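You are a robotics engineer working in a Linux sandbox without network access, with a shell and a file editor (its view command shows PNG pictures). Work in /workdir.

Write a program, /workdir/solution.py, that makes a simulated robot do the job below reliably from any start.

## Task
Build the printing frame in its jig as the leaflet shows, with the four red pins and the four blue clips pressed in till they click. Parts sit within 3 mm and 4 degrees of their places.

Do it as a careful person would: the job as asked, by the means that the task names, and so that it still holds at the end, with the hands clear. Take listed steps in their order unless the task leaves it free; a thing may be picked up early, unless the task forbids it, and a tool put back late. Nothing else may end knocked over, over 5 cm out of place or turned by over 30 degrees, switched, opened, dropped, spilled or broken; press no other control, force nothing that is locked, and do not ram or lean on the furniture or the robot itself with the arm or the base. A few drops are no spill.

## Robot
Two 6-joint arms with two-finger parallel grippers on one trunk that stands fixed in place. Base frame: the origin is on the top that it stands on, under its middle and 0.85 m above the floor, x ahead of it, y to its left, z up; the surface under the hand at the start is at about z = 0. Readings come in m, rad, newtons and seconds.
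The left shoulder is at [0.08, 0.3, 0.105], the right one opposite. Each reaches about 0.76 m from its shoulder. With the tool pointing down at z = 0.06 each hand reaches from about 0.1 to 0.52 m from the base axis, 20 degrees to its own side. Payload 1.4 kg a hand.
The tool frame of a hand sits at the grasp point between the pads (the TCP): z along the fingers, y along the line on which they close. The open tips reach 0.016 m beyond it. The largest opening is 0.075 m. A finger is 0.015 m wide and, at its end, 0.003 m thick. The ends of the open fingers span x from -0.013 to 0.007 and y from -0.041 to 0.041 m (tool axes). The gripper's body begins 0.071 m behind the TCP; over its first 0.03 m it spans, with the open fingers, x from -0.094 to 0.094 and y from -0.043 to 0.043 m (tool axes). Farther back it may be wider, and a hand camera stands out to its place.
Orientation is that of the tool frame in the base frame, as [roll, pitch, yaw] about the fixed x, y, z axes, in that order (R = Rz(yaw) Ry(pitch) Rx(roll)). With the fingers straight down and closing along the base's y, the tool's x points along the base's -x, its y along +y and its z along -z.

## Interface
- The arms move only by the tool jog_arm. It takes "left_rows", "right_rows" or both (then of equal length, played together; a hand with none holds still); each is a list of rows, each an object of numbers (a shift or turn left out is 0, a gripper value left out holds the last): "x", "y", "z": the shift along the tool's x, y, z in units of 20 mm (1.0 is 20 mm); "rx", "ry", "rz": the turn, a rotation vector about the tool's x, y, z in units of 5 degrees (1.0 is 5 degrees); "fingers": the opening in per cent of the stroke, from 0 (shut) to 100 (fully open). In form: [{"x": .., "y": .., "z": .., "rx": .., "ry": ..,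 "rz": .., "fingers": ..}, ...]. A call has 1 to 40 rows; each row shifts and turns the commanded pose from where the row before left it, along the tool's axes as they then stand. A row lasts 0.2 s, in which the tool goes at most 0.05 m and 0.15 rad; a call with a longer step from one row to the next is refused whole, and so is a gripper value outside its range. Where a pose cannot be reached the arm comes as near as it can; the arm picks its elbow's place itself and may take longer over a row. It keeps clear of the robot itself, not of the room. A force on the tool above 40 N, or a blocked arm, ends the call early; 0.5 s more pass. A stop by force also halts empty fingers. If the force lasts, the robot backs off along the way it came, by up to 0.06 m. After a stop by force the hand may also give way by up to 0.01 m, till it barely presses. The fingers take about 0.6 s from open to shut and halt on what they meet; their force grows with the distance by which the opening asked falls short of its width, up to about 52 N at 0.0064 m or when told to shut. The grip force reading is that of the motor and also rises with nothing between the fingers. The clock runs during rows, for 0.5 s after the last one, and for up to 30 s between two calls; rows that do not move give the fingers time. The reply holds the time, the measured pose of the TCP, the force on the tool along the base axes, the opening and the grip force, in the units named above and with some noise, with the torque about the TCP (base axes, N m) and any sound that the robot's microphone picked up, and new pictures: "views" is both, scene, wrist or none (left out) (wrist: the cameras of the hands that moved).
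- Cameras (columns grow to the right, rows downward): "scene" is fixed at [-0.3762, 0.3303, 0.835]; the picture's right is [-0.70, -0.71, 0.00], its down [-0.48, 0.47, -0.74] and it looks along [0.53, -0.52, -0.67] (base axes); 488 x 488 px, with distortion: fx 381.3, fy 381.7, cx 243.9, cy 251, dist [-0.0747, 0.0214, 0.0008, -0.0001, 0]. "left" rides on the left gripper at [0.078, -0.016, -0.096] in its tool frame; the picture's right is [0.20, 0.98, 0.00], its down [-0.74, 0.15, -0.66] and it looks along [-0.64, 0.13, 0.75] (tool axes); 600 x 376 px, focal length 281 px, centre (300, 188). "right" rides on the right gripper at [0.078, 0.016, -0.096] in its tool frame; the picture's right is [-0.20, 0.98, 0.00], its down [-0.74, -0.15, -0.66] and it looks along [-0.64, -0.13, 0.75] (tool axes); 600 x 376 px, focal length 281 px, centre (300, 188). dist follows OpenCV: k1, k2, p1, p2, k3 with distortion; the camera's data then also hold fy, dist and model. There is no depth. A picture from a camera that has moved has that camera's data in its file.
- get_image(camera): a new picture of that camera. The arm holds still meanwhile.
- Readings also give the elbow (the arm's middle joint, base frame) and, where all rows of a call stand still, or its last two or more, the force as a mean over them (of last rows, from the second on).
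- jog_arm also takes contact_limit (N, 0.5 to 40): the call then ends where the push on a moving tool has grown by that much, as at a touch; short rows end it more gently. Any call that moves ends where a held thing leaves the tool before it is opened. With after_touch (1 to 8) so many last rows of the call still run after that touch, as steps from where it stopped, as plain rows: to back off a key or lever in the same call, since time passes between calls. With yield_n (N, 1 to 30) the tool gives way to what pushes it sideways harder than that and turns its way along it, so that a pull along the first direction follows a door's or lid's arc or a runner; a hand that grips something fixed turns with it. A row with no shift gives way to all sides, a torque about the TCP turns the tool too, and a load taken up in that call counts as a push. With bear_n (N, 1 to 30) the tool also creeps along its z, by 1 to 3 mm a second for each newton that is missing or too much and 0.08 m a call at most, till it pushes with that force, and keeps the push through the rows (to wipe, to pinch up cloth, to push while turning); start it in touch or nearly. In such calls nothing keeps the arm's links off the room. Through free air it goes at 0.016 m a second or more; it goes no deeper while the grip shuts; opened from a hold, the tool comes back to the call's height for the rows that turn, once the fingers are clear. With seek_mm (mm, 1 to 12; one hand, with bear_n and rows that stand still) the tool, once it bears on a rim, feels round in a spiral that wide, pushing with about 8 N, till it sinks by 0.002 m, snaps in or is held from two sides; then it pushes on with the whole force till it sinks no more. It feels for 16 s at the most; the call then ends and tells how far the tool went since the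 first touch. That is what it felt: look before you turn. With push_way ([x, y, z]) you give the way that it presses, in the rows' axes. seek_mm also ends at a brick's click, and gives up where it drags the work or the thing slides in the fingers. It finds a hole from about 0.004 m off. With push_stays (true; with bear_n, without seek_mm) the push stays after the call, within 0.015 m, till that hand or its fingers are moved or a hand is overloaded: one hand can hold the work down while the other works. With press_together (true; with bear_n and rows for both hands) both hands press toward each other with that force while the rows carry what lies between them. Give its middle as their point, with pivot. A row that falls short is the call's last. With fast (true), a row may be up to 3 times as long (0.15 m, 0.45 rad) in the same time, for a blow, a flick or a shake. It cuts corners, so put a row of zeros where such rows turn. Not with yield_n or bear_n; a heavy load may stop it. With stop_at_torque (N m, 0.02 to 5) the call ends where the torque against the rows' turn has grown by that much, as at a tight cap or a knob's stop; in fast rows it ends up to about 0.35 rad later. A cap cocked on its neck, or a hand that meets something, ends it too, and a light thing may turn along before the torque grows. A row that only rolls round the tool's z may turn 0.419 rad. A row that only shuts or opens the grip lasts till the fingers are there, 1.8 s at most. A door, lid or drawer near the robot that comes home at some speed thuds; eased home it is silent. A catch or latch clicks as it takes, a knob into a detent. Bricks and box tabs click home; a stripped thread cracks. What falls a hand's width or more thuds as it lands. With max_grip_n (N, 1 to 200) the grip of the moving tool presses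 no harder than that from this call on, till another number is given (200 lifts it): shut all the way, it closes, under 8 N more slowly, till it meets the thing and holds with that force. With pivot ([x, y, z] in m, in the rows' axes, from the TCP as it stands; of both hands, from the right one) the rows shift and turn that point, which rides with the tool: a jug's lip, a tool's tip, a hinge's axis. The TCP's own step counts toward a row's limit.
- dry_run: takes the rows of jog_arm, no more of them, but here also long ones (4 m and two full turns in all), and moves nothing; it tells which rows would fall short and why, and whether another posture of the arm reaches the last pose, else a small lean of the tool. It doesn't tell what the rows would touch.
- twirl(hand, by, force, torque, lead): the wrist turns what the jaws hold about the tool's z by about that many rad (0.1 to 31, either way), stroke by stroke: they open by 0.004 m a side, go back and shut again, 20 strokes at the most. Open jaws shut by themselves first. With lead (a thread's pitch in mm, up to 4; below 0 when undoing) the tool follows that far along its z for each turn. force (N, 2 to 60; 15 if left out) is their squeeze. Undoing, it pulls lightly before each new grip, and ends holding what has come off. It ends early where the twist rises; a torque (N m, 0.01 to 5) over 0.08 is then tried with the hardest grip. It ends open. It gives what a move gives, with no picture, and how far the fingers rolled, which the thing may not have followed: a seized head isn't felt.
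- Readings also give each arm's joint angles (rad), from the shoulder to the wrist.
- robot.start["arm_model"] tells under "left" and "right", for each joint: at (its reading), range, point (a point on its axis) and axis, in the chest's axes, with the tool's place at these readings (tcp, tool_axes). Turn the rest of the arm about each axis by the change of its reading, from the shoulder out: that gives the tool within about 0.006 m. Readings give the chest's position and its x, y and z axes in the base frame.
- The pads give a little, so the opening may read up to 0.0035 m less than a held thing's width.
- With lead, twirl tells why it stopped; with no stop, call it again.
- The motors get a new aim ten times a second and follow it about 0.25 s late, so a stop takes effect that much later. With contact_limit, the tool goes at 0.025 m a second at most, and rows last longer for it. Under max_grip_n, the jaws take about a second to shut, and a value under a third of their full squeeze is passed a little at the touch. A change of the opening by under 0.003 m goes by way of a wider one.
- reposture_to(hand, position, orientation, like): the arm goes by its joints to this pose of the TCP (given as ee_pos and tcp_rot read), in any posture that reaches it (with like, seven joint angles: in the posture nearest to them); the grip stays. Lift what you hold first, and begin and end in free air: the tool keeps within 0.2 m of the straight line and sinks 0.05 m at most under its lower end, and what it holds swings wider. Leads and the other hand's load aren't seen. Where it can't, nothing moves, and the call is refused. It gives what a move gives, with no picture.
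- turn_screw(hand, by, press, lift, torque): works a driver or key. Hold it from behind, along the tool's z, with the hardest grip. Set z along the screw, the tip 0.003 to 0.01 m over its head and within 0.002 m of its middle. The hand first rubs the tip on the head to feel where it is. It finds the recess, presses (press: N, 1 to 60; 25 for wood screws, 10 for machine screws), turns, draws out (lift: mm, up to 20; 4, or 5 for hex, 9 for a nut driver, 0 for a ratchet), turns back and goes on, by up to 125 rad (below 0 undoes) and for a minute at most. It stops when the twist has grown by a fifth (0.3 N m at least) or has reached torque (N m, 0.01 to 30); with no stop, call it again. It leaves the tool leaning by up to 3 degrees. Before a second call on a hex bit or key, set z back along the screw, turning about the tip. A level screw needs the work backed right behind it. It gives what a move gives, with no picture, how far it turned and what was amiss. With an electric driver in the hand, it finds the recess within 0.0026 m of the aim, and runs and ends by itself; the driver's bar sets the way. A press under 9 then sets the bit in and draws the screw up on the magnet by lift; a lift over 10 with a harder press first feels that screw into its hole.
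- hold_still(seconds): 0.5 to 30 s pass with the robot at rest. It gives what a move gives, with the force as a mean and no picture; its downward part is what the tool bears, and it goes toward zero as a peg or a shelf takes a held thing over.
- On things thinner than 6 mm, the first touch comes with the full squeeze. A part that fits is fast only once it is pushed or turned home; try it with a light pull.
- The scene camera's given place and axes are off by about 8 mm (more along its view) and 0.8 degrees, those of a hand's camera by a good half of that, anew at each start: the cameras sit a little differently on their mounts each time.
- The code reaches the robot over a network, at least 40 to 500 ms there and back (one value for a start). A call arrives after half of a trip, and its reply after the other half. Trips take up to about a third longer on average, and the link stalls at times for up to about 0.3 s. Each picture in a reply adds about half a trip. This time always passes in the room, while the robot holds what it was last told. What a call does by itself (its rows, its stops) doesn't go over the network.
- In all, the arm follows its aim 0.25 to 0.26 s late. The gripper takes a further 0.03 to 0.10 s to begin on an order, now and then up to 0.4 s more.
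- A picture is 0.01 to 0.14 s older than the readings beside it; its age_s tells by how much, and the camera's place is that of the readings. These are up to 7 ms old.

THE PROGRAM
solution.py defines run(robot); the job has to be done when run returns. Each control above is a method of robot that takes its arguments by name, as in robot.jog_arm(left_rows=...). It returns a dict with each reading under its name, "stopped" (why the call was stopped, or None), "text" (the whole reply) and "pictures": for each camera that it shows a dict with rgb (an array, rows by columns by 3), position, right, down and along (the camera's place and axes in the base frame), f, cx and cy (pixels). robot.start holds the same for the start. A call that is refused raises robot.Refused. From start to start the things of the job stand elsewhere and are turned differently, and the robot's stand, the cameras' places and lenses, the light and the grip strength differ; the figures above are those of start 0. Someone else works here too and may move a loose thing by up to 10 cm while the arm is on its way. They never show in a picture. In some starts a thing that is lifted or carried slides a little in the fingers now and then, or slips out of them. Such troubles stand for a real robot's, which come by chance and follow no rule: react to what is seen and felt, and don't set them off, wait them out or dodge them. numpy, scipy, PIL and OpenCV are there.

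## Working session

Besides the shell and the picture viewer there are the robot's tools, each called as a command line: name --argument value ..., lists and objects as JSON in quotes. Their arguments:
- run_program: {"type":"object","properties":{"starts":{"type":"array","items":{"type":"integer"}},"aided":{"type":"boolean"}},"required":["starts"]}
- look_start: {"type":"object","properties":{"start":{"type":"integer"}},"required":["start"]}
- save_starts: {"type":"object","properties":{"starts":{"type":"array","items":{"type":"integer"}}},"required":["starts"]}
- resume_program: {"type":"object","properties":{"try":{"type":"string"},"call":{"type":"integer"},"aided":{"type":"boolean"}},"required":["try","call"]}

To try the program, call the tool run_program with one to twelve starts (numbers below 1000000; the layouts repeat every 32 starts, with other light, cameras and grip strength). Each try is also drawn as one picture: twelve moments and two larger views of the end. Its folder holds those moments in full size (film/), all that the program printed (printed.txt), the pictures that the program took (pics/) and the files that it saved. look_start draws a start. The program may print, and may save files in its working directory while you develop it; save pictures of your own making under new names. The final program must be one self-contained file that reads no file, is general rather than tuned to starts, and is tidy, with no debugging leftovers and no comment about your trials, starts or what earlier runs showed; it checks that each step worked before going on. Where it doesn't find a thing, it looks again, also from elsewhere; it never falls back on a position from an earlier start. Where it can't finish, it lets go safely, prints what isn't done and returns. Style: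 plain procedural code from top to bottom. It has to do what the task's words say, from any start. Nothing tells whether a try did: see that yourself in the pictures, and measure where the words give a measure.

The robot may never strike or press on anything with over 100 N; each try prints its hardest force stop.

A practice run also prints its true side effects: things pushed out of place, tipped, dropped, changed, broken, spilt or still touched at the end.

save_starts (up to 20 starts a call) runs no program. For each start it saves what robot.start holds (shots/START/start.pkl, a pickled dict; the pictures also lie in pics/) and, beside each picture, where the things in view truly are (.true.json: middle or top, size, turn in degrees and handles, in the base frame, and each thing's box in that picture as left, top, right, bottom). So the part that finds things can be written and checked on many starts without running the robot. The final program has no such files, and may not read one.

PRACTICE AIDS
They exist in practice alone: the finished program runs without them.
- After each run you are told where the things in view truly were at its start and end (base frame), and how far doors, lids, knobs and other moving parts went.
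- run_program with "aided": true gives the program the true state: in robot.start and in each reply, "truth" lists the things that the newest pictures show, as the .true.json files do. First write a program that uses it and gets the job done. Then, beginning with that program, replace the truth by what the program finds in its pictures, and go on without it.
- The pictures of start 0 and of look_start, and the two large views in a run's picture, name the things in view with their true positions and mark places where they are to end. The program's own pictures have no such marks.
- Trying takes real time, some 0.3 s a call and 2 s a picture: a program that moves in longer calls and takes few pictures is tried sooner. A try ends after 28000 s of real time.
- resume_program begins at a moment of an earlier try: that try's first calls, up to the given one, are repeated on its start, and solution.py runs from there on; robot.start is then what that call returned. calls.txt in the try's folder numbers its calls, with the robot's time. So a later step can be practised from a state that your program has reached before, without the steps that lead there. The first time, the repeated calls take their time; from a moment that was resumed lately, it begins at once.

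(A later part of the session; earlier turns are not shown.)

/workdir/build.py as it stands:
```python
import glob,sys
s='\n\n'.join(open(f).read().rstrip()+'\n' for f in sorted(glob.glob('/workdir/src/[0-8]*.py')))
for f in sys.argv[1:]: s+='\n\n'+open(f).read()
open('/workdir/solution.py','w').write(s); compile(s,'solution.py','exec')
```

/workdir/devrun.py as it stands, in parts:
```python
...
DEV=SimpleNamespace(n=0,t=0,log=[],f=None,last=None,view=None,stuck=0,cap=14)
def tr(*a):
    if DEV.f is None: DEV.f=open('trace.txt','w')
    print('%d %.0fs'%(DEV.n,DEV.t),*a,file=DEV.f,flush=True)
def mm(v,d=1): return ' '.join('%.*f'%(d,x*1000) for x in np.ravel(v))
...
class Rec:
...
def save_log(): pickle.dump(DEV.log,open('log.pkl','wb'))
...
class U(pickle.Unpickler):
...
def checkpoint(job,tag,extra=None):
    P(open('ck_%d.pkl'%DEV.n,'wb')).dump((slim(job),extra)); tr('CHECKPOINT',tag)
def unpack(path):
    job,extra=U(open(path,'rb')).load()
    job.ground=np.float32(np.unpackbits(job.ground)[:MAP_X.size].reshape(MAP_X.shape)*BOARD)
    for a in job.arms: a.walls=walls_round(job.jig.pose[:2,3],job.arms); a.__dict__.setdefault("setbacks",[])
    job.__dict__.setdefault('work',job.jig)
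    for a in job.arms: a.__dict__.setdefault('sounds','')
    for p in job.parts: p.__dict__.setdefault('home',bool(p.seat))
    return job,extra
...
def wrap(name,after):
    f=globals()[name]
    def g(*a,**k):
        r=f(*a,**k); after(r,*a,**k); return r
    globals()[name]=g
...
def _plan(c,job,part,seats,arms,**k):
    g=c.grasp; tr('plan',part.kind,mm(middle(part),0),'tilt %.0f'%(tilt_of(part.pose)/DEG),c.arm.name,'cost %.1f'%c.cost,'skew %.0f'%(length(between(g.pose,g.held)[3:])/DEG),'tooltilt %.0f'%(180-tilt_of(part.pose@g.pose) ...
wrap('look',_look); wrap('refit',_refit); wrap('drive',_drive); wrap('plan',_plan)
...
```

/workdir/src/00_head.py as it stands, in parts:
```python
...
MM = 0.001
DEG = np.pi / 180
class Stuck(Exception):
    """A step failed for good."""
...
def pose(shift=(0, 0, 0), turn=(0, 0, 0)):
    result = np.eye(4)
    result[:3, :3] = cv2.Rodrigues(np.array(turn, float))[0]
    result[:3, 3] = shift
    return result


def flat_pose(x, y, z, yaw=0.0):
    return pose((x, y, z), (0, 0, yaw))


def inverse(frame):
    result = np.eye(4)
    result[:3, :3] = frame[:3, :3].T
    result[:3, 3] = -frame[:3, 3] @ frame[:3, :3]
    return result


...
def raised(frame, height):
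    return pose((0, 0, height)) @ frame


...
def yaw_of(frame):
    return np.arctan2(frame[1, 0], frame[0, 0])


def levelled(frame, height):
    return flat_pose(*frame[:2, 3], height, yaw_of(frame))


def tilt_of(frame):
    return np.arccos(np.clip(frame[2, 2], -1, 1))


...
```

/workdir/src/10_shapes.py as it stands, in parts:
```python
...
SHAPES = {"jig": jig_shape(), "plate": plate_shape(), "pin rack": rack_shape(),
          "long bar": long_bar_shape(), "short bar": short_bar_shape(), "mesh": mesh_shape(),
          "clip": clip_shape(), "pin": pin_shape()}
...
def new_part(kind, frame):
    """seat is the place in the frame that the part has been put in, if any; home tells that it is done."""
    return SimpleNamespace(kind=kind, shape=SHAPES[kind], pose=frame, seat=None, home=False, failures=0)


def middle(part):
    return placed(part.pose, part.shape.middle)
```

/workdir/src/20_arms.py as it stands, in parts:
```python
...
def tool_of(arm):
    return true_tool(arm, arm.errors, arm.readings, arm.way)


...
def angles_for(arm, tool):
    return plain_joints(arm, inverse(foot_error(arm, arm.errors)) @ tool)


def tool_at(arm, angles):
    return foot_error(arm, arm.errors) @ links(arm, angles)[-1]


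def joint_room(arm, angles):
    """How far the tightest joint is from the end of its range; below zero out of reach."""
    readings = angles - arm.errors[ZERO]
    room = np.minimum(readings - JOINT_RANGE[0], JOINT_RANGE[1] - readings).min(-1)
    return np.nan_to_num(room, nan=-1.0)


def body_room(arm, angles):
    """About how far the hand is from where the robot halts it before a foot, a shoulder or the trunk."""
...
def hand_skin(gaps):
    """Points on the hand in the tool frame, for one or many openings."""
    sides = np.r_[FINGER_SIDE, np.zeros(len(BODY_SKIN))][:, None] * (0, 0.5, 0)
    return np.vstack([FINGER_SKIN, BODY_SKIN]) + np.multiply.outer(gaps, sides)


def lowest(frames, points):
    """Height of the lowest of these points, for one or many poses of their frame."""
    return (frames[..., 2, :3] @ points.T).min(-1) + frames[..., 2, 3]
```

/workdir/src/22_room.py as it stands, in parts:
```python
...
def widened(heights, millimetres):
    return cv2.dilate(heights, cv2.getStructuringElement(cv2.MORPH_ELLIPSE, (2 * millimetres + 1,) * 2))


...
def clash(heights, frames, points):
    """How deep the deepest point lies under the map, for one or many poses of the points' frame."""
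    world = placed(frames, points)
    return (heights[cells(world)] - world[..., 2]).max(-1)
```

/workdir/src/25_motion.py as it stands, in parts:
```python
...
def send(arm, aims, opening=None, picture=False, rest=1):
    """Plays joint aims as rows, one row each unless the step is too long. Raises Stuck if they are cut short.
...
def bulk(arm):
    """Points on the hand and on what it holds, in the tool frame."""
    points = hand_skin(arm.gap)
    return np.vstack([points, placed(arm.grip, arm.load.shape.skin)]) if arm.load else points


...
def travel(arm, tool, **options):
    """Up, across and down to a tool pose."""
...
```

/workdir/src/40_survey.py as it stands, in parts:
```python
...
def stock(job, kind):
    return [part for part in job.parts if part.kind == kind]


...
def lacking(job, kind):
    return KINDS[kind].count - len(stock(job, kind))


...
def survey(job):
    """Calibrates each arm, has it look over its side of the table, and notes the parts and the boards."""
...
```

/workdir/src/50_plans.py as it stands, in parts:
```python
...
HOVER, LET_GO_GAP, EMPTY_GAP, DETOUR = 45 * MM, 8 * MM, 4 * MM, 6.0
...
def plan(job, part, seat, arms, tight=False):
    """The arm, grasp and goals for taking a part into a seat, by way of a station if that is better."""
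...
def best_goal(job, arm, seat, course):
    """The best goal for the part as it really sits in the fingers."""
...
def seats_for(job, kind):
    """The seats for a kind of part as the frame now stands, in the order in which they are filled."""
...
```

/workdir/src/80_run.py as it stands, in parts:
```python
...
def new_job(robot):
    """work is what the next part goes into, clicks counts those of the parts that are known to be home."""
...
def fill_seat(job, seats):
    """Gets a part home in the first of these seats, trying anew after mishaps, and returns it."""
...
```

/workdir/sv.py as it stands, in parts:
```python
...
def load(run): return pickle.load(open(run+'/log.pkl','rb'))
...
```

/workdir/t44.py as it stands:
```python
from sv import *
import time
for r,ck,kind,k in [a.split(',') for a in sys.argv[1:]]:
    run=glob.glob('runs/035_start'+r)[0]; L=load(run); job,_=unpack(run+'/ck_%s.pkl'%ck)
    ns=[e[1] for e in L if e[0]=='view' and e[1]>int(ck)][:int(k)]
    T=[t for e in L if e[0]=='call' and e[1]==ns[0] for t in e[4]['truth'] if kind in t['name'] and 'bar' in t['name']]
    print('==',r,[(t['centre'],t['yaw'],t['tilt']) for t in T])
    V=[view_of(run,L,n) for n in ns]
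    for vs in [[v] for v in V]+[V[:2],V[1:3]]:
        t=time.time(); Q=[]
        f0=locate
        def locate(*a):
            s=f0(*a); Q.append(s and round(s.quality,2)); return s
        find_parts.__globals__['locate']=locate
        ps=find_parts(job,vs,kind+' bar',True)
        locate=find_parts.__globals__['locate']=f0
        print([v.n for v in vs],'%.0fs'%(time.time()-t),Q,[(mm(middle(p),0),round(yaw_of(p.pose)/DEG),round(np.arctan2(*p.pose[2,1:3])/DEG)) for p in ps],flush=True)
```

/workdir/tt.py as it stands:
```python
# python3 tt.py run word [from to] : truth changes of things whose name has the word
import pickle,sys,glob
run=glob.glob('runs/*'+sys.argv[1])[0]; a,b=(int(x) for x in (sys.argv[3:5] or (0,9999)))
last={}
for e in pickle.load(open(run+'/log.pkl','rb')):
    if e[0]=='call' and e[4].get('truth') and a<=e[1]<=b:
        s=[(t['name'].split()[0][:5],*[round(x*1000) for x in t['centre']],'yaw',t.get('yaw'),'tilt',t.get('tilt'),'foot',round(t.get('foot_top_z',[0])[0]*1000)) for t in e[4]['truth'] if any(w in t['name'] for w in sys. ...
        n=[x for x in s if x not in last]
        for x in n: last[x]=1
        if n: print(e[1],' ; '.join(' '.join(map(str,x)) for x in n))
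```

```bash
cd /workdir && sed -i "1a import sv\n_s=open('devrun.py').read(); exec(_s[:_s.index('def wrap')])" t44.py && (python3 t44.py 233,65,long,3 234,118,long,3 238,85,long,3 > o1.txt 2>&1 &  python3 t44.py 236,190,short,3 238,238,short,3 239,137,short,3 > o2.txt 2>&1; wait); cat o1.txt o2.txt
```

```text
== 233 [([0.212, -0.36, 0.024], -90.0, 0), ([0.126, -0.432, 0.015], 88.0, 90)]
[66] 4s [np.float64(0.99), np.float64(0.25), np.float64(0.27), np.float64(0.27), None, None, None, None, None, None, None] [('120 -432 14', 88, 92)]
[67] 4s [np.float64(0.69), np.float64(0.73), np.float64(0.31), np.float64(0.37), np.float64(0.52), None, None] [('121 -416 34', -90, -91)]
[69] 4s [np.float64(0.24), np.float64(0.16), np.float64(0.31), np.float64(0.19), None, None, None, None, None, None, None, None, None] []
[66, 67] 4s [np.float64(0.98), np.float64(0.23), None, np.float64(0.15), None, None, None, None] [('119 -430 14', 88, 91)]
[67, 69] 4s [np.float64(0.96), np.float64(0.36), np.float64(0.23), np.float64(0.29), None, None, None, None, None, None, None] [('120 -430 14', 88, 91)]
== 234 [([0.376, -0.214, 0.022], -1.0, 45), ([0.397, -0.05, 0.032], 90.0, 0)]
[119] 15s [np.float64(0.44), np.float64(0.55), np.float64(0.4), np.float64(0.13), np.float64(0.25), np.float64(0.27), np.float64(0.15), np.float64(0.2), np.float64(0.18), None, None, None, None, None, np.float64(0.19), np.float64(0.16), None, np.float64(0.13), np.float64(0.11), np.float64(0.14)] []
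[121] 6s [np.float64(0.77), np.float64(1.0), np.float64(0.23), np.float64(0.53), np.float64(0.43), np.float64(0.31), np.float64(0.39), None, None] [('373 -213 27', 179, -129)]
[122] 13s [np.float64(0.43), np.float64(0.44), np.float64(0.32), np.float64(0.33), np.float64(0.25), np.float64(0.23), np.float64(0.29), np.float64(0.26), np.float64(0.42), np.float64(0.28), np.float64(0.18), None, None, None, None, None, None] []
[119, 121] 16s [np.float64(0.35), np.float64(0.53), np.float64(0.31), np.float64(0.26), np.float64(0.22), np.float64(0.32), np.float64(0.19), None, None, None, None, None, np.float64(0.18)] []
[121, 122] 15s [np.float64(0.61), np.float64(0.35), np.float64(0.5), np.float64(0.23), np.float64(0.19), np.float64(0.22), np.float64(0.25), np.float64(0.35), np.float64(0.23), None, None] [('372 -214 22', -1, 51)]
== 238 [([0.351, -0.401, 0.039], 6.0, 44), ([0.262, -0.56, 0.024], 90.0, 0)]
[86] 8s [np.float64(0.82), np.float64(0.6), np.float64(0.24), np.float64(0.37), np.float64(0.18), np.float64(0.32), np.float64(0.41), None, None, None, None, None, None, None] [('351 -401 38', 5, -45)]
[87] 10s [np.float64(0.55), np.float64(0.68), np.float64(0.63), np.float64(0.32), np.float64(0.17), np.float64(0.18), np.float64(0.43), np.float64(0.21), np.float64(0.2), np.float64(0.2), None, None, None, None, np.float64(0.35), None, None, None] [('355 -403 33', 5, -41)]
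[88] 6s [np.float64(0.95), np.float64(0.64), np.float64(0.4), np.float64(0.22), None, None, np.float64(0.58), None, None, np.float64(0.5)] [('353 -400 26', 6, -43)]
[86, 87] 14s [np.float64(0.8), np.float64(0.8), np.float64(0.44), np.float64(0.23), np.float64(0.31), np.float64(0.21), np.float64(0.38), np.float64(0.31), None, None, None, None, None] [('351 -401 39', 5, -45)]
[87, 88] 11s [np.float64(0.82), np.float64(0.46), np.float64(0.5), np.float64(0.58), np.float64(0.43), np.float64(0.35), np.float64(0.67), np.float64(0.51), None, None, None, None, None, None, None, None, np.float64(0.26), None] [('354 -402 28', 5, -43)]
== 236 [([0.41, -0.359, 0.02], -179.0, 0), ([0.362, -0.316, 0.028], -12.0, 80)]
[191] 3s [np.float64(0.28), np.float64(0.2), np.float64(0.12), np.float64(0.14), np.float64(0.32), np.float64(0.04), np.float64(0.05), None] []
[192] 12s [np.float64(0.47), np.float64(0.93), np.float64(0.42), np.float64(0.31), np.float64(0.34), np.float64(0.27), np.float64(0.34), np.float64(0.35), np.float64(0.35), np.float64(0.22), np.float64(0.11), np.float64(0.14), np.float64(0.18), np.float64(0.13), np.float64(0.12), np.float64(0.22), np.float64(0.08)] [('367 -316 27', -12, -81)]
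[193] 3s [np.float64(0.07), np.float64(1.0), np.float64(0.02), np.float64(0.08), None, None] [('367 -315 27', -12, -79)]
[191, 192] 8s [np.float64(0.93), np.float64(0.28), np.float64(0.32), np.float64(0.35), np.float64(0.26), np.float64(0.15), np.float64(0.17), np.float64(0.13), np.float64(0.14), None] [('367 -316 27', -12, -81)]
[192, 193] 7s [np.float64(0.95), np.float64(0.22), np.float64(0.26), np.float64(0.07), np.float64(0.02), np.float64(0.22), np.float64(0.11), np.float64(0.14), np.float64(0.08), np.float64(0.12), np.float64(0.08)] [('367 -316 27', -12, -81)]
== 238 [([0.312, -0.367, 0.028], 0.0, 0), ([0.325, -0.084, 0.017], 180.0, 156)]
[239] 7s [np.float64(0.94), None, None, np.float64(0.15), np.float64(0.17), np.float64(0.29), np.float64(0.28), None, None, np.float64(0.33), np.float64(0.12), None, None, np.float64(0.24), 0.0, np.float64(0.13)] [('325 -84 16', 180, 157)]
[241] 6s [np.float64(0.94), np.float64(0.22), np.float64(0.31), np.float64(0.3), np.float64(0.23), np.float64(0.32), np.float64(0.15), None, np.float64(0.18), np.float64(0.18), np.float64(0.08), np.float64(0.26), np.float64(0.23), np.float64(0.06), np.float64(0.19), np.float64(0.08), np.float64(0.11), None] [('326 -84 16', 180, 156)]
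[242] 3s [None, np.float64(0.23), np.float64(0.31)] []
[239, 241] 5s [None, np.float64(0.19), np.float64(0.28), np.float64(0.92), np.float64(0.18), np.float64(0.11), np.float64(0.11), np.float64(0.06), np.float64(0.19), np.float64(0.08)] [('326 -84 16', 0, -157)]
[241, 242] 10s [np.float64(0.76), np.float64(0.19), np.float64(0.28), np.float64(0.3), np.float64(0.23), np.float64(0.32), np.float64(0.15), np.float64(0.18), np.float64(0.18), np.float64(0.08), np.float64(0.26), np.float64(0.23), np.float64(0.11)] [('326 -84 15', 180, 156)]
== 239 [([0.487, -0.392, 0.019], 1.0, 5), ([0.286, -0.359, 0.015], -1.0, 90)]
[138] 4s [np.float64(0.92), np.float64(0.51), np.float64(0.29), np.float64(0.43), np.float64(0.35), None, None, None, None, None, None, None, None, None, None, None] [('287 -352 18', -1, 89)]
[140] 6s [np.float64(0.77), np.float64(0.62), np.float64(0.02), np.float64(0.0), np.float64(0.26), np.float64(0.19), np.float64(0.03), np.float64(0.03), np.float64(0.01), np.float64(0.21), np.float64(0.32), np.float64(0.23)] [('287 -353 15', 179, -92)]
[141] 6s [np.float64(0.89), np.float64(0.65), np.float64(0.24), np.float64(0.28), np.float64(0.29), np.float64(0.13), None, np.float64(0.22), None, None, None, None, np.float64(0.24), None, None, None, None] [('287 -353 15', -1, 90)]
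[138, 140] 5s [np.float64(0.81), np.float64(0.23), np.float64(0.25), None, None, None, None, np.float64(0.21), np.float64(0.32), np.float64(0.23)] [('288 -354 15', -1, 88)]
[140, 141] 8s [np.float64(0.85), np.float64(0.22), np.float64(0.13), np.float64(0.25), None, np.float64(0.2), None, np.float64(0.02), None, np.float64(0.0), None, np.float64(0.24), np.float64(0.03), np.float64(0.03), np.float64(0.21), np.float64(0.19)] [('287 -353 14', -1, 89)]
```

```bash
cd /workdir && cat > t45.py <<'E'
from sv import *
_s=open('devrun.py').read(); exec(_s[:_s.index('def wrap')])
import time
for r,ck,kind,x,y,z,yaw,roll in [(233,65,'long',120,-432,14,88,92),(234,118,'long',372,-214,22,-1,51),(238,85,'long',351,-401,39,5,-45),(236,190,'short',367,-316,27,-12,-81),(238,238,'short',326,-84,16,180,156),(239,137,'short',287,-353,15,-1,90),(239,137,'short',400,-550,20,40,180),(239,137,'short',300,-620,15,0,90),(239,137,'short',300,-620,15,0,-90)]:
    run=glob.glob('runs/035_start%d'%r)[0]; job,_=unpack(run+'/ck_%s.pkl'%ck); kind+=' bar'
    p=new_part(kind,flat_pose(x*MM,y*MM,z*MM,yaw*DEG)@pose(turn=(roll*DEG,0,0))@pose(-SHAPES[kind].middle)); job.parts.append(p)
    seat=seats_for(job,kind)[sum(q.home for q in stock(job,kind))]
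    for f in (0,1):
        p.failures=f; t=time.time()
        try:
            c=plan(job,p,seat,job.arms); a=c.arm; a.load=p; a.grip=inverse(c.grasp.held); a.gap=c.grasp.width; g=best_goal(job,a,seat,c); a.load=None
            T=g.pose@c.grasp.held
            print(r,roll,f,a.name,'cost %.1f'%c.cost,'w',mm(c.grasp.width),mm(c.grasp.held[:3,3],0),'tooltilt %.0f'%(180-tilt_of(p.pose@c.grasp.pose)/DEG),'goal',bool(g.seat),mm(g.pose[:3,3],0),'yaw %.0f roll %.0f'%(yaw_of(g.pose)/DEG,np.arctan2(*g.pose[2,1:3])/DEG),'tooltilt %.0f'%(180-tilt_of(T)/DEG),'low',mm(lowest(T,hand_skin(a.gap+LET_GO_GAP))-lowest(g.pose,p.shape.corners)),angles_for(a,T).round(2),'%.1fs'%(time.time()-t)); break
        except Stuck as e: print(r,roll,f,e,time.time()-t)
E
python3 t45.py
```

```text
233 92 0 right cost 10.3 w 24.0 -6 12 12 tooltilt 20 goal False 455 -410 17 yaw 75 roll 35 tooltilt 57 low -5.0 [-0.61  0.3   2.4  -0.39  2.19  1.32] 1.7s
234 51 0 right cost 21.2 w 30.0 -92 0 28 tooltilt 53 goal False 230 -455 8 yaw -120 roll 0 tooltilt 15 low 11.4 [-0.33 -0.08  2.24  1.04  1.31  1.77] 1.5s
238 -45 0 right cost 4.6 w 30.0 0 0 21 tooltilt 45 goal True 397 -251 16 yaw 90 roll 0 tooltilt 0 low 6.0 [ 0.27  0.36  1.77  1.02  1.57 -1.3 ] 0.0s
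236 -81 0 right cost 13.0 w 24.0 2 -13 12 tooltilt 9 goal False 320 -485 17 yaw -60 roll -35 tooltilt 55 low 2.1 [-1.07  0.44  1.98  0.76  2.52 -0.03] 1.6s
238 156 0 no way to grasp the short bar was found 1.5501289367675781
238 156 1 right cost 21.6 w 30.0 -3 -0 -6 tooltilt 24 goal False 290 -500 33 yaw 120 roll 120 tooltilt 60 low 1.9 [-1.19  0.52  1.9   0.96  2.59 -0.28] 3.2s
239 90 0 right cost 13.8 w 24.0 4 19 12 tooltilt 0 goal False 170 -515 17 yaw -15 roll 35 tooltilt 55 low 5.6 [-0.42 -0.03  2.57  0.4   0.62 -0.27] 1.6s
239 180 0 right cost 19.8 w 30.0 2 -0 -1 tooltilt 0 goal False 275 -425 33 yaw -75 roll -120 tooltilt 60 low -0.6 [-1.16  0.05  2.57  0.29  2.58  0.28] 2.1s
239 90 0 right cost 15.4 w 24.0 -48 13 12 tooltilt 0 goal False 260 -515 17 yaw 0 roll 35 tooltilt 55 low 2.1 [-0.36 -0.08  2.66  0.1   0.69 -0.59] 1.9s
239 -90 0 right cost 14.9 w 24.0 -48 -13 12 tooltilt 0 goal False 215 -500 17 yaw -90 roll -35 tooltilt 55 low 2.1 [-1.48 -0.08  2.61  0.49  2.5   0.15] 1.9s
```

```bash
cd /workdir && cat > x10.py <<'E'
DEV.cap=40; DEV.todo=0; DEV.arm_drop=False; DEV.looks=0
_drive0=drive
def drive(arm,path,*a,**k):
    if DEV.arm_drop and arm.load:
        DEV.arm_drop=False
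        high=[i for i,q in enumerate(path) if lowest(tool_at(arm,q),bulk(arm))>0.06]
        if len(high)>3:
            i=DEV.rng.choice(high[:-2]); T=tool_at(arm,path[i])@arm.grip; r0=np.arctan2(*T[2,1:3])
            for s in (DEV.rng.permutation([1,-1]) if abs(r0)<0.8 else [np.sign(r0)]):
                for deg in (60,50):
                    L=levelled(T,T[2,3])@pose(turn=(s*deg*DEG+(s*np.pi/2 if abs(r0)>=0.8 else 0),0,0)); t=L@inverse(arm.grip); t=raised(t,0.058-lowest(t,bulk(arm))); q=angles_for(arm,t)
                    if joint_room(arm,q)>0.05 and body_room(arm,q)>0.02 and clash(widened(arm.walls,12),t,bulk(arm))<0:
                        travel(arm,t); send(arm,[],opening=arm.gap+0.035); travel(arm,raised(tool_of(arm),0.03))
                        tr('DROPPED',arm.load.kind,mm(t[:3,3],0),s*deg,'from %.0f'%(r0/DEG))
                        raise Stuck('let fall on purpose')
            DEV.todo+=0
    return _drive0(arm,path,*a,**k)
def before(name):
    f=globals()[name]
    def g(job,arm,goal):
        if DEV.todo>0: DEV.todo-=1; DEV.arm_drop=True
        return f(job,arm,goal)
    globals()[name]=g
before('put_in'); before('put_down')
_lose0=lose
def lose(job,part):
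    _lose0(job,part); checkpoint(job,'lost'); DEV.looks=0
def _lo(r,*a,**k):
    DEV.looks+=1
    if DEV.looks>10 and len(a)<3: print('search too long'); raise SystemExit
wrap('look_over',_lo)
wrap('confirm',lambda r,job,view,hint: tr('confirm',mm(middle(hint),0),'roll %.0f'%(np.arctan2(*hint.pose[2,1:3])/DEG),'lacking',lacking(job,hint.kind)))
def run(robot):
    robot=Rec(robot); DEV.looks=-100
    rng=DEV.rng=np.random.default_rng(int(robot.start['pictures']['right']['rgb'].sum())%1000)
    try:
        job=new_job(robot); survey(job); checkpoint(job,'survey')
        try:
            for kind in ('long bar','short bar'):
                seats=seats_for(job,kind)
                while seats:
                    DEV.todo=(1+int(rng.random()<0.35))*(DEV.t<1000)
                    fill_seat(job,seats)
                    seats=seats[1:]; checkpoint(job,kind,seats)
            print('BARS DONE')
        except (Stuck,robot.Refused) as e: print('GAVE UP',e)
    finally: save_log()
E
python3 build.py devrun.py x10.py
```

```text
(no output)
```

run_program --starts '[240,241,242,243,244,245,246,247]' --aided true

```text
start 240: the program ran to its end; ended at 1038 s after 246 calls; force stops 0; side effects: none; picture: runs/036_start240/film.png
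truly, at the start (base frame, m): long frame bar middle [0.211, -0.56, 0.024], turned -90.0 degrees; short frame bar middle [0.415, -0.455, 0.02], turned -180.0 degrees; long frame bar middle [0.257, -0.618, 0.024], turned -91.0 degrees; short frame bar middle [0.415, -0.519, 0.02], turned 0.0 degrees; yellow mesh panel middle [0.427, 0.045, 0.016], turned -90.0 degrees; red corner pin middle [0.254, 0.139, 0.025], turned 174.0 degrees; blue mesh clip middle [0.131, -0.574, 0.005], turned 169.0 degrees; red corner pin middle [0.192, 0.087, 0.017], turned 156.0 degrees; red corner pin middle [0.478, -0.142, 0.017], turned 61.0 degrees; blue mesh clip middle [0.477, -0.711, 0.01], turned -80.0 degrees; red corner pin middle [0.213, 0.005, 0.017], turned -100.0 degrees; blue mesh clip middle [0.351, -0.599, 0.013], turned 16.0 degrees; sample screen middle [0.425, 0.37, 0.013], turned -90.0 degrees; frame jig middle [0.312, -0.25, 0.013], turned -90.0 degrees; small squeegee middle [0.237, 0.37, 0.034], turned -90.0 degrees; mesh panel board middle [0.387, 0.045, 0.016], turned -90.0 degrees
truly, at the end (base frame, m): long frame bar middle [0.398, -0.25, 0.032], turned 90.0 degrees; short frame bar middle [0.313, -0.135, 0.028], turned 180.0 degrees; long frame bar middle [0.226, -0.251, 0.032], turned -90.0 degrees; short frame bar middle [0.312, -0.366, 0.028], turned -1.0 degrees; yellow mesh panel middle [0.427, 0.045, 0.016], turned -90.0 degrees; red corner pin middle [0.254, 0.139, 0.025], turned 174.0 degrees; blue mesh clip middle [0.131, -0.574, 0.005], turned 169.0 degrees; red corner pin middle [0.192, 0.087, 0.017], turned 156.0 degrees; blue mesh clip middle [0.37, -0.727, 0.005], turned 47.0 degrees; red corner pin middle [0.478, -0.142, 0.017], turned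 61.0 degrees; blue mesh clip middle [0.477, -0.711, 0.01], turned -80.0 degrees; red corner pin middle [0.213, 0.005, 0.017], turned -100.0 degrees; blue mesh clip middle [0.351, -0.599, 0.013], turned 16.0 degrees; frame jig middle [0.312, -0.25, 0.013], turned -90.0 degrees; mesh panel board middle [0.387, 0.045, 0.016], turned -90.0 degrees; small squeegee middle [0.237, 0.37, 0.034], turned -90.0 degrees
truly, parts that move: first near register stop slides from -40 (shut) to 40 (open) mm: 0 at the start, 0 to 0 on the way, 0 at the end
BARS DONE

start 241: the program ran to its end; ended at 1524 s after 414 calls; force stops 0; side effects: none; picture: runs/036_start241/film.png
truly, at the start (base frame, m): long frame bar middle [0.161, -0.61, 0.024], turned -90.0 degrees; short frame bar middle [0.353, -0.502, 0.02], turned -176.0 degrees; long frame bar middle [0.213, -0.61, 0.024], turned 90.0 degrees; short frame bar middle [0.447, -0.578, 0.02], turned 175.0 degrees; yellow mesh panel middle [0.373, 0.001, 0.016], turned 4.0 degrees; red corner pin middle [0.2, 0.008, 0.012], turned 55.0 degrees; blue mesh clip middle [0.086, -0.617, 0.005], turned 144.0 degrees; red corner pin middle [0.146, -0.032, 0.017], turned 151.0 degrees; blue mesh clip middle [0.341, -0.754, 0.011], turned 130.0 degrees; red corner pin middle [0.355, -0.125, 0.025], turned -38.0 degrees; blue mesh clip middle [0.534, -0.68, 0.006], turned 95.0 degrees; red corner pin middle [0.409, -0.204, 0.017], turned 15.0 degrees; blue mesh clip middle [0.455, -0.653, 0.013], turned 90.0 degrees; sample screen middle [0.375, 0.32, 0.013], turned -90.0 degrees; frame bar board middle [0.301, -0.61, 0.004], turned -90.0 degrees; small squeegee middle [0.187, 0.32, 0.034], turned -90.0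 degrees
truly, at the end (base frame, m): long frame bar middle [0.177, -0.297, 0.032], turned -90.0 degrees; short frame bar middle [0.263, -0.412, 0.028], turned 0.0 degrees; long frame bar middle [0.348, -0.298, 0.032], turned 90.0 degrees; short frame bar middle [0.261, -0.182, 0.028], turned -180.0 degrees; yellow mesh panel middle [0.373, 0.001, 0.016], turned 4.0 degrees; red corner pin middle [0.2, 0.008, 0.012], turned 55.0 degrees; blue mesh clip middle [0.086, -0.617, 0.005], turned 144.0 degrees; red corner pin middle [0.146, -0.032, 0.017], turned 151.0 degrees; red corner pin middle [0.355, -0.125, 0.025], turned -38.0 degrees; blue mesh clip middle [0.534, -0.68, 0.006], turned 95.0 degrees; red corner pin middle [0.409, -0.204, 0.017], turned 15.0 degrees; blue mesh clip middle [0.454, -0.671, 0.013], turned 89.0 degrees; frame jig middle [0.262, -0.298, 0.013], turned -90.0 degrees; mesh panel board middle [0.339, -0.018, 0.016], turned -90.0 degrees; small squeegee middle [0.187, 0.32, 0.034], turned -90.0 degrees; printing frame leaflet middle [0.602, -0.19, 0.133], turned -90.0 degrees
BARS DONE

start 242: the program ran to its end; ended at 902 s after 215 calls; force stops 0; side effects: none; picture: runs/036_start242/film.png
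truly, at the start (base frame, m): long frame bar middle [0.211, -0.56, 0.024], turned -90.0 degrees; short frame bar middle [0.516, -0.465, 0.02], turned 179.0 degrees; long frame bar middle [0.079, -0.557, 0.016], turned -93.0 degrees; short frame bar middle [0.378, -0.526, 0.02], turned 4.0 degrees; yellow mesh panel middle [0.427, 0.045, 0.016], turned -90.0 degrees; red corner pin middle [0.152, -0.149, 0.017], turned 67.0 degrees; blue mesh clip middle [0.544, -0.692, 0.009], turned -61.0 degrees; red corner pin middle [0.219, -0.044, 0.017], turned 67.0 degrees; blue mesh clip middle [0.33, -0.676, 0.013], turned -102.0 degrees; red corner pin middle [0.197, 0.159, 0.017], turned -38.0 degrees; blue mesh clip middle [0.424, -0.681, 0.013], turned -169.0 degrees; red corner pin middle [0.529, 0.036, 0.017], turned -67.0 degrees; blue mesh clip middle [0.57, -0.584, 0.006], turned -89.0 degrees; sample screen middle [0.425, 0.37, 0.013], turned -90.0 degrees; small squeegee middle [0.237, 0.37, 0.034], turned -90.0 degrees; frame bar board middle [0.351, -0.56, 0.004], turned -90.0 degrees
truly, at the end (base frame, m): long frame bar middle [0.397, -0.251, 0.032], turned 90.0 degrees; short frame bar middle [0.313, -0.134, 0.028], turned 180.0 degrees; long frame bar middle [0.226, -0.25, 0.032], turned -90.0 degrees; short frame bar middle [0.311, -0.366, 0.028], turned 0.0 degrees; yellow mesh panel middle [0.391, 0.05, 0.016], turned -89.0 degrees; red corner pin middle [0.152, -0.149, 0.017], turned 67.0 degrees; blue mesh clip middle [0.544, -0.692, 0.009], turned -61.0 degrees; red corner pin middle [0.219, -0.044, 0.017], turned 67.0 degrees; blue mesh clip middle [0.33, -0.676, 0.013], turned -102.0 degrees; red corner pin middle [0.197, 0.159, 0.017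], turned -38.0 degrees; blue mesh clip middle [0.424, -0.681, 0.013], turned -169.0 degrees; red corner pin middle [0.529, 0.036, 0.017], turned -67.0 degrees; blue mesh clip middle [0.57, -0.584, 0.006], turned -89.0 degrees; frame jig middle [0.312, -0.25, 0.013], turned -90.0 degrees; mesh panel board middle [0.387, 0.045, 0.016], turned -90.0 degrees; small squeegee middle [0.237, 0.37, 0.034], turned -90.0 degrees
truly, parts that move: first near register stop slides from -40 (shut) to 40 (open) mm: 0 at the start, 0 to 0 on the way, 0 at the end; first near wing screw turns from 0 (shut) to 180 (open) degrees: 0 at the start, 0 to 0 on the way, 0 at the end
BARS DONE

start 243: the program ran to its end; ended at 737 s after 185 calls; force stops 0; side effects: none; picture: runs/036_start243/film.png
truly, at the start (base frame, m): long frame bar middle [0.084, -0.559, 0.021], turned -63.0 degrees; short frame bar middle [0.365, -0.405, 0.02], turned -180.0 degrees; long frame bar middle [0.213, -0.51, 0.024], turned 90.0 degrees; short frame bar middle [0.383, -0.473, 0.02], turned -169.0 degrees; yellow mesh panel middle [0.377, 0.095, 0.016], turned -90.0 degrees; red corner pin middle [0.267, 0.009, 0.025], turned 52.0 degrees; blue mesh clip middle [0.387, -0.639, 0.013], turned -167.0 degrees; red corner pin middle [0.203, -0.023, 0.014], turned 146.0 degrees; blue mesh clip middle [0.525, -0.58, 0.006], turned -178.0 degrees; red corner pin middle [0.43, -0.078, 0.017], turned 54.0 degrees; blue mesh clip middle [0.331, -0.564, 0.013], turned -111.0 degrees; red corner pin middle [0.465, -0.038, 0.017], turned -171.0 degrees; blue mesh clip middle [0.327, -0.666, 0.01], turned 91.0 degrees; sample screen middle [0.375, 0.42, 0.013], turned -90.0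 degrees; frame bar board middle [0.301, -0.51, 0.004], turned -90.0 degrees; mesh panel board middle [0.337, 0.095, 0.016], turned -90.0 degrees
truly, at the end (base frame, m): long frame bar middle [0.348, -0.201, 0.032], turned 90.0 degrees; short frame bar middle [0.263, -0.085, 0.028], turned -179.0 degrees; long frame bar middle [0.176, -0.201, 0.032], turned -90.0 degrees; short frame bar middle [0.263, -0.317, 0.028], turned 0.0 degrees; yellow mesh panel middle [0.377, 0.095, 0.016], turned -90.0 degrees; red corner pin middle [0.267, 0.009, 0.025], turned 52.0 degrees; blue mesh clip middle [0.387, -0.639, 0.013], turned -167.0 degrees; red corner pin middle [0.203, -0.023, 0.014], turned 146.0 degrees; blue mesh clip middle [0.525, -0.58, 0.006], turned -178.0 degrees; red corner pin middle [0.43, -0.078, 0.017], turned 54.0 degrees; blue mesh clip middle [0.331, -0.564, 0.013], turned -111.0 degrees; red corner pin middle [0.465, -0.038, 0.017], turned -171.0 degrees; blue mesh clip middle [0.327, -0.667, 0.01], turned 91.0 degrees; frame jig middle [0.262, -0.2, 0.013], turned -90.0 degrees; mesh panel board middle [0.337, 0.095, 0.016], turned -90.0 degrees; small squeegee middle [0.187, 0.42, 0.034], turned -90.0 degrees
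BARS DONE

start 244: the program ran to its end; ended at 918 s after 226 calls; force stops 0; side effects: none; picture: runs/036_start244/film.png
truly, at the start (base frame, m): long frame bar middle [0.143, -0.612, 0.024], turned -92.0 degrees; short frame bar middle [0.35, -0.514, 0.02], turned 178.0 degrees; long frame bar middle [0.194, -0.614, 0.024], turned 88.0 degrees; short frame bar middle [0.347, -0.578, 0.02], turned -2.0 degrees; yellow mesh panel middle [0.348, -0.031, 0.016], turned -87.0 degrees; red corner pin middle [0.128, -0.105, 0.017], turned 66.0 degrees; blue mesh clip middle [0.065, -0.606, 0.005], turned 123.0 degrees; red corner pin middle [0.484, -0.039, 0.011], turned 91.0 degrees; blue mesh clip middle [0.299, -0.644, 0.013], turned -8.0 degrees; red corner pin middle [0.187, -0.01, 0.017], turned -122.0 degrees; blue mesh clip middle [0.537, -0.602, 0.005], turned 46.0 degrees; red corner pin middle [0.189, -0.05, 0.017], turned -169.0 degrees; blue mesh clip middle [0.448, -0.642, 0.013], turned -89.0 degrees; sample screen middle [0.375, 0.32, 0.013], turned -90.0 degrees; frame bar board middle [0.282, -0.617, 0.004], turned -92.0 degrees; small squeegee middle [0.187, 0.32, 0.034], turned -90.0 degrees
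truly, at the end (base frame, m): long frame bar middle [0.348, -0.301, 0.032], turned 90.0 degrees; short frame bar middle [0.262, -0.417, 0.028], turned 1.0 degrees; long frame bar middle [0.176, -0.301, 0.032], turned -90.0 degrees; short frame bar middle [0.263, -0.185, 0.028], turned 180.0 degrees; yellow mesh panel middle [0.348, -0.031, 0.016], turned -87.0 degrees; red corner pin middle [0.104, -0.003, 0.009], turned 12.0 degrees; blue mesh clip middle [0.063, -0.607, 0.005], turned 120.0 degrees; red corner pin middle [0.484, -0.039, 0.011], turned 91.0 degrees; blue mesh clip middle [0.299, -0.644, 0.013], turned -8.0 degrees; red corner pin middle [0.187, -0.01, 0.017], turned -122.0 degrees; red corner pin middle [0.189, -0.05, 0.017], turned -169.0 degrees; blue mesh clip middle [0.448, -0.642, 0.013], turned -89.0 degrees; frame jig middle [0.262, -0.3, 0.013], turned -90.0 degrees; mesh panel board middle [0.337, -0.005, 0.016], turned -90.0 degrees; printing frame leaflet middle [0.602, -0.19, 0.133], turned -90.0 degrees; small squeegee middle [0.187, 0.32, 0.034], turned -90.0 degrees
BARS DONE

start 245: the program ran to its end; ended at 1276 s after 322 calls; force stops 0; side effects: none; picture: runs/036_start245/film.png
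truly, at the start (base frame, m): long frame bar middle [0.142, -0.527, 0.021], turned 58.0 degrees; short frame bar middle [0.415, -0.355, 0.02], turned -180.0 degrees; long frame bar middle [0.263, -0.46, 0.024], turned 90.0 degrees; short frame bar middle [0.415, -0.419, 0.02], turned 0.0 degrees; yellow mesh panel middle [0.427, 0.145, 0.016], turned -90.0 degrees; red corner pin middle [0.199, 0.214, 0.017], turned -29.0 degrees; blue mesh clip middle [0.497, -0.613, 0.01], turned -47.0 degrees; red corner pin middle [0.158, -0.035, 0.017], turned -65.0 degrees; blue mesh clip middle [0.359, -0.588, 0.013], turned -113.0 degrees; red corner pin middle [0.18, 0.097, 0.017], turned 178.0 degrees; blue mesh clip middle [0.391, -0.52, 0.013], turned 8.0 degrees; red corner pin middle [0.528, -0.033, 0.017], turned 129.0 degrees; blue mesh clip middle [0.52, -0.532, 0.013], turned 171.0 degrees; mesh panel board middle [0.387, 0.145, 0.016], turned -90.0 degrees; front panel of the first station middle [0.127, -0.782, 0.0], its own corners [[0.088, -0.624, 0.0], [0.084, -0.925, 0.0], [0.19, -0.949, 0.0], [0.202, -0.63, 0.0]], 100% lying open; sample screen middle [0.425, 0.47, 0.013], turned -90.0 degrees
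truly, at the end (base frame, m): long frame bar middle [0.226, -0.149, 0.032], turned -90.0 degrees; short frame bar middle [0.311, -0.264, 0.028], turned 0.0 degrees; long frame bar middle [0.397, -0.149, 0.032], turned 90.0 degrees; short frame bar middle [0.239, -0.475, 0.02], turned 120.0 degrees; yellow mesh panel middle [0.427, 0.145, 0.016], turned -90.0 degrees; red corner pin middle [0.199, 0.214, 0.017], turned -29.0 degrees; blue mesh clip middle [0.497, -0.614, 0.01], turned -46.0 degrees; red corner pin middle [0.132, -0.06, 0.009], turned 173.0 degrees; blue mesh clip middle [0.366, -0.589, 0.013], turned -109.0 degrees; red corner pin middle [0.148, 0.163, 0.009], turned -154.0 degrees; blue mesh clip middle [0.399, -0.521, 0.013], turned 13.0 degrees; red corner pin middle [0.528, -0.033, 0.017], turned 129.0 degrees; blue mesh clip middle [0.52, -0.531, 0.013], turned 171.0 degrees; frame bar board middle [0.352, -0.459, 0.004], turned -90.0 degrees; small squeegee middle [0.237, 0.47, 0.034], turned -90.0 degrees; frame jig middle [0.312, -0.15, 0.013], turned -90.0 degrees
GAVE UP the short bar is no longer where it was

start 246: the program ran to its end; ended at 965 s after 222 calls; force stops 0; side effects: none; picture: runs/036_start246/film.png
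truly, at the start (base frame, m): long frame bar middle [0.211, -0.36, 0.024], turned -90.0 degrees; short frame bar middle [0.415, -0.255, 0.02], turned -180.0 degrees; long frame bar middle [0.263, -0.36, 0.024], turned 90.0 degrees; short frame bar middle [0.438, -0.506, 0.017], turned -180.0 degrees; yellow mesh panel middle [0.431, 0.246, 0.016], turned -90.0 degrees; red corner pin middle [0.33, 0.345, 0.025], turned -72.0 degrees; blue mesh clip middle [0.466, -0.386, 0.013], turned 100.0 degrees; red corner pin middle [0.128, -0.016, 0.017], turned 24.0 degrees; blue mesh clip middle [0.399, -0.4, 0.013], turned -174.0 degrees; red corner pin middle [0.249, 0.176, 0.017], turned 112.0 degrees; blue mesh clip middle [0.576, -0.363, 0.005], turned 165.0 degrees; red corner pin middle [0.493, 0.015, 0.017], turned 56.0 degrees; blue mesh clip middle [0.503, -0.456, 0.013], turned -2.0 degrees; mesh panel board middle [0.391, 0.246, 0.016], turned -90.0 degrees; frame bar board middle [0.351, -0.36, 0.004], turned -90.0 degrees; frame jig middle [0.312, -0.05, 0.013], turned -90.0 degrees
truly, at the end (base frame, m): long frame bar middle [0.398, -0.05, 0.032], turned 90.0 degrees; short frame bar middle [0.313, 0.066, 0.028], turned 180.0 degrees; long frame bar middle [0.227, -0.05, 0.032], turned -90.0 degrees; short frame bar middle [0.311, -0.165, 0.028], turned 0.0 degrees; yellow mesh panel middle [0.431, 0.246, 0.016], turned -90.0 degrees; red corner pin middle [0.33, 0.345, 0.025], turned -72.0 degrees; blue mesh clip middle [0.466, -0.386, 0.013], turned 100.0 degrees; red corner pin middle [0.128, -0.016, 0.017], turned 24.0 degrees; blue mesh clip middle [0.399, -0.4, 0.013], turned -174.0 degrees; red corner pin middle [0.249, 0.176, 0.017], turned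 112.0 degrees; blue mesh clip middle [0.576, -0.363, 0.005], turned 165.0 degrees; red corner pin middle [0.493, 0.015, 0.017], turned 56.0 degrees; blue mesh clip middle [0.503, -0.456, 0.013], turned -2.0 degrees; frame jig middle [0.312, -0.05, 0.013], turned -90.0 degrees; mesh panel board middle [0.391, 0.246, 0.016], turned -90.0 degrees; front panel of the first station middle [0.127, -0.682, 0.0], its own corners [[0.088, -0.524, 0.0], [0.084, -0.825, 0.0], [0.19, -0.849, 0.0], [0.202, -0.53, 0.0]], 100% lying open
BARS DONE

start 247: the program ran to its end; ended at 936 s after 203 calls; force stops 0; side effects: none; picture: runs/036_start247/film.png
truly, at the start (base frame, m): long frame bar middle [0.238, -0.578, 0.024], turned -75.0 degrees; short frame bar middle [0.415, -0.455, 0.02], turned -180.0 degrees; long frame bar middle [0.576, -0.551, 0.017], turned -75.0 degrees; short frame bar middle [0.415, -0.519, 0.02], turned 0.0 degrees; yellow mesh panel middle [0.427, 0.045, 0.016], turned -90.0 degrees; red corner pin middle [0.163, -0.183, 0.017], turned 146.0 degrees; blue mesh clip middle [0.129, -0.589, 0.005], turned -77.0 degrees; red corner pin middle [0.208, -0.029, 0.017], turned -171.0 degrees; blue mesh clip middle [0.407, -0.7, 0.011], turned -6.0 degrees; red corner pin middle [0.169, -0.025, 0.017], turned -31.0 degrees; blue mesh clip middle [0.41, -0.618, 0.013], turned -159.0 degrees; red corner pin middle [0.501, -0.238, 0.017], turned 153.0 degrees; blue mesh clip middle [0.332, -0.71, 0.01], turned -87.0 degrees; sample screen middle [0.425, 0.37, 0.013], turned -90.0 degrees; small squeegee middle [0.237, 0.37, 0.034], turned -90.0 degrees; frame bar board middle [0.351, -0.56, 0.004], turned -90.0 degrees
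truly, at the end (base frame, m): long frame bar middle [0.227, -0.249, 0.032], turned -90.0 degrees; short frame bar middle [0.312, -0.134, 0.028], turned 179.0 degrees; long frame bar middle [0.398, -0.25, 0.032], turned 90.0 degrees; short frame bar middle [0.313, -0.365, 0.028], turned -1.0 degrees; yellow mesh panel middle [0.427, 0.045, 0.016], turned -90.0 degrees; blue mesh clip middle [0.129, -0.589, 0.005], turned -77.0 degrees; red corner pin middle [0.208, -0.029, 0.017], turned -171.0 degrees; blue mesh clip middle [0.406, -0.701, 0.01], turned -3.0 degrees; red corner pin middle [0.169, -0.025, 0.017], turned -31.0 degrees; blue mesh clip middle [0.41, -0.618, 0.013], turned -159.0 degrees; red corner pin middle [0.501, -0.238, 0.017], turned 153.0 degrees; blue mesh clip middle [0.332, -0.711, 0.01], turned -87.0 degrees; frame jig middle [0.312, -0.25, 0.013], turned -90.0 degrees; mesh panel board middle [0.387, 0.045, 0.016], turned -90.0 degrees; small squeegee middle [0.237, 0.37, 0.034], turned -90.0 degrees; printing frame leaflet middle [0.646, -0.155, 0.133], turned -89.0 degrees
truly, parts that move: first near register stop slides from -40 (shut) to 40 (open) mm: 0 at the start, 0 to 0 on the way, 0 at the end
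BARS DONE
```

```bash
cd /workdir; for s in 245; do echo "== $s"; grep -h "DROPPED\|STUCK\|plan .* bar\|CHECK\|confirm\|goal\|STOPP" runs/036_start$s/trace.txt | grep -v "let fall\|left the tool\|lost" | awk '!($3=="plan" && p=="plan"){print} {p=$3}' | cut -c1-120 | tail -60; done;  python3 tt.py 036_start247 leaflet; grep -c . /dev/null; for s in 240 241 242 243 244 246 247; do echo "== $s"; grep -h "DROPPED\|STUCK\|confirm\|goal.*station\|STOPP" runs/036_start$s/trace.txt | grep -v "let fall\|left the tool\|lost" | sed 's/ [0-9]*s / /;s/the //;s/confirm [-0-9 ]*roll/r/;s/lacking/l/;s/DROPPED \(.\)[a-z ]*bar [-0-9]* [-0-9]* [0-9]*/D\1/;s/goal.*station/STN/' | cut -c1-60 | tr '\n' ';'; echo; done
```

```text
== 245
82 420s plan long bar 177 -505 24 tilt 8 right cost 1.2 skew 0 tooltilt 8 open 46 1
90 439s goal 229 -150 16 seat
92 447s STUCK the right arm cannot reach
95 468s confirm 263 -361 38 roll -11 lacking 0
95 468s plan long bar 262 -361 38 tilt 13 right cost 1.2 skew 0 tooltilt 13 open 46 1
100 494s goal 229 -150 16 seat
107 513s CHECKPOINT long bar
107 513s plan short bar 416 -421 18 tilt 0 right cost 0.8 skew 0 tooltilt 0 open 46 1
113 529s goal 313 -265 16 seat
115 535s STUCK the right arm cannot reach
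118 556s confirm 348 -313 18 roll 35 lacking 0
118 556s plan short bar 347 -312 18 tilt 34 right cost 8.8 skew 0 tooltilt 39 open 38 1
125 586s STUCK something is in the way of the right hand
127 589s plan short bar 347 -313 18 tilt 36 right cost 11.7 skew 0 tooltilt 44 open 38 195
133 603s STUCK something is in the way of the right hand
135 606s plan short bar 417 -356 18 tilt 0 right cost 12.2 skew 25 tooltilt 0 open 62 200
142 628s goal 290 -515 8 station
147 644s plan short bar 289 -514 19 tilt 0 right cost 3.0 skew 0 tooltilt 10 open 46 1
157 668s goal 313 -265 16 seat
163 687s CHECKPOINT short bar
163 687s plan short bar 347 -312 19 tilt 38 right cost 11.9 skew 0 tooltilt 38 open 38 215
170 705s STUCK something is in the way of the right hand
174 724s confirm 352 -314 17 roll 35 lacking 0
174 724s plan short bar 351 -312 17 tilt 35 right cost 13.6 skew 0 tooltilt 35 open 38 215
181 756s STUCK something is in the way of the right hand
183 760s plan short bar 350 -312 18 tilt 36 right cost 15.4 skew 0 tooltilt 37 open 38 215
191 778s goal 110 -20 0 station
195 790s DROPPED short bar 160 -68 86 60 from 3
202 823s confirm 132 5 12 roll 179 lacking 0
202 823s plan short bar 130 3 11 tilt 180 left cost 16.9 skew 0 tooltilt 0 open 46 1076
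207 844s goal 275 -395 33 station
214 863s plan short bar 279 -404 27 tilt 121 right cost 11.7 skew 0 tooltilt 36 open 40 1006
218 887s STUCK the short bar is no longer where it was
222 913s confirm 282 -423 19 roll 180 lacking 0
222 913s plan short bar 282 -423 19 tilt 180 right cost 17.2 skew 0 tooltilt 0 open 46 986
227 931s goal 320 -500 33 station
234 950s plan short bar 329 -503 27 tilt 120 right cost 22.1 skew 0 tooltilt 61 open 38 1071
241 977s goal 290 -560 33 station
247 994s plan short bar 299 -566 27 tilt 120 right cost 22.1 skew 0 tooltilt 60 open 38 1061
248 999s STUCK the short bar is no longer where it was
252 1018s confirm 313 -583 22 roll -179 lacking 0
252 1018s plan short bar 312 -583 22 tilt 174 right cost 16.7 skew 0 tooltilt 6 open 46 1151
259 1040s goal 215 -560 33 station
265 1057s plan short bar 225 -557 27 tilt 120 right cost 11.5 skew 0 tooltilt 31 open 40 991
266 1066s STUCK the short bar is no longer where it was
268 1084s confirm 246 -555 18 roll -180 lacking 0
268 1084s plan short bar 245 -555 19 tilt 180 right cost 17.0 skew 0 tooltilt 0 open 46 1096
273 1110s goal 275 -515 33 station
279 1124s plan short bar 283 -509 26 tilt 120 right cost 12.1 skew 0 tooltilt 31 open 40 1081
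288 1153s goal 275 -515 33 station
294 1166s plan short bar 283 -510 26 tilt 120 right cost 12.1 skew 0 tooltilt 32 open 40 1081
295 1175s STUCK the short bar is no longer where it was
297 1191s confirm 300 -502 24 roll 178 lacking 0
297 1191s plan short bar 299 -502 24 tilt 177 right cost 16.7 skew 0 tooltilt 3 open 46 1071
303 1214s goal 290 -410 33 station
309 1228s plan short bar 298 -403 27 tilt 120 right cost 11.6 skew 0 tooltilt 30 open 40 1006
315 1252s goal 245 -470 17 station
321 1268s plan short bar 251 -465 27 tilt 35 right cost 4.2 skew 0 tooltilt 35 open 46 1
322 1276s STUCK the short bar is no longer where it was
322 1276s STUCK the short bar is no longer where it was
22 print 646 -155 133 yaw -89.0 tilt 0 foot 0
0
== 240
72 Dl -60 from -0;75 r -85 l 0;84 Dl -60 from 0;89 r 53 l 1;94 r 162 l 0;100 STN;110 STUCK long bar is no longer where it was;112 r 0 l 0;113 STUCK long bar is no longer where it was;115 r -23 l 0;138 Dl 60 from -1;142 r 0 l 0;170 Ds -60 from -0;173 r 155 l 0;173 STUCK no way to grasp short bar was found;184 STN;192 STUCK short bar is no longer where it was;194 r 0 l 0;229 Ds -60 from -0;234 r -0 l 0;
== 241
69 Dl -60 from 0;72 r -0 l 0;104 Dl 60 from 1;107 r 154 l 0;113 STN;116 Dl -60.0 from -155;119 r -90 l 0;124 STN;133 STUCK long bar is no longer where it was;137 r 0 l 0;168 STN;172 Ds 60 from -1;175 r 0 l 0;191 Ds -60 from 0;194 r 34 l 0;201 STUCK something is in way of the right hand;213 STN;242 STUCK something is in way of the right hand;250 STUCK something is in way of the right hand;254 r -93 l 1;256 r 36 l 0;265 STUCK something is in way of the right hand;274 STUCK something is in way of the right hand;283 STUCK something is in way of the right hand;287 r 34 l 0;296 STUCK something is in way of the right hand;305 STUCK something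 is in way of the right hand;314 STUCK something is in way of the right hand;318 r 34 l 0;327 STUCK something is in way of the right hand;336 STUCK something is in way of the right hand;345 STUCK something is in way of the right hand;349 r 33 l 0;355 STUCK something is in way of the right hand;371 STN;374 Ds -60 from 24;377 r -90 l 0;388 STN;
== 242
68 Dl -60 from 0;71 r -14 l 0;80 Dl -60 from -2;83 r 10 l 0;113 Dl 60 from 0;116 r -0 l 0;139 Ds -60 from -0;142 r 68 l 0;142 STUCK no way to grasp short bar was found;151 STN;185 Ds -60 from -0;188 r 0 l 0;199 Ds -60 from 1;202 r -0 l 0;
== 243
68 Dl -60 from 0;71 r -0 l 0;98 Dl -60 from 0;101 r 0 l 0;122 STN;125 Ds 60 from -1;128 r 0 l 0;157 Ds 60 from -0;160 r -0 l 0;
== 244
65 Dl -60 from 0;69 r 174 l 0;98 Dl 50 from 0;101 r 177 l 0;126 Ds -60 from -0;129 r 154 l 0;156 STN;159 Ds -60.0 from -174;162 r 180 l 0;167 STN;170 Ds 60.0 from 120;173 r 180 l 0;181 STN;188 STUCK short bar is no longer where it was;190 r -24 l 0;200 STN;
== 246
61 Dl -60 from -0;65 r 6 l 0;73 Dl -60 from 4;80 r -0 l 0;106 Dl -60 from 0;109 r 20 l 0;109 STUCK no way to grasp long bar was found;116 STUCK something is in way of the right hand;155 STN;159 Ds 60 from -0;162 r 0 l 0;171 Ds 60 from 1;174 r 0 l 0;198 Ds -60 from -0;204 r -16 l 0;
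== 247
74 Dl 60 from -7;77 r -11 l 0;102 Dl 60 from -0;106 r -0 l 0;126 Ds -60 from -0;129 r 88 l 0;137 STN;163 Ds -60 from -1;170 r -91 l 0;176 STN;
```

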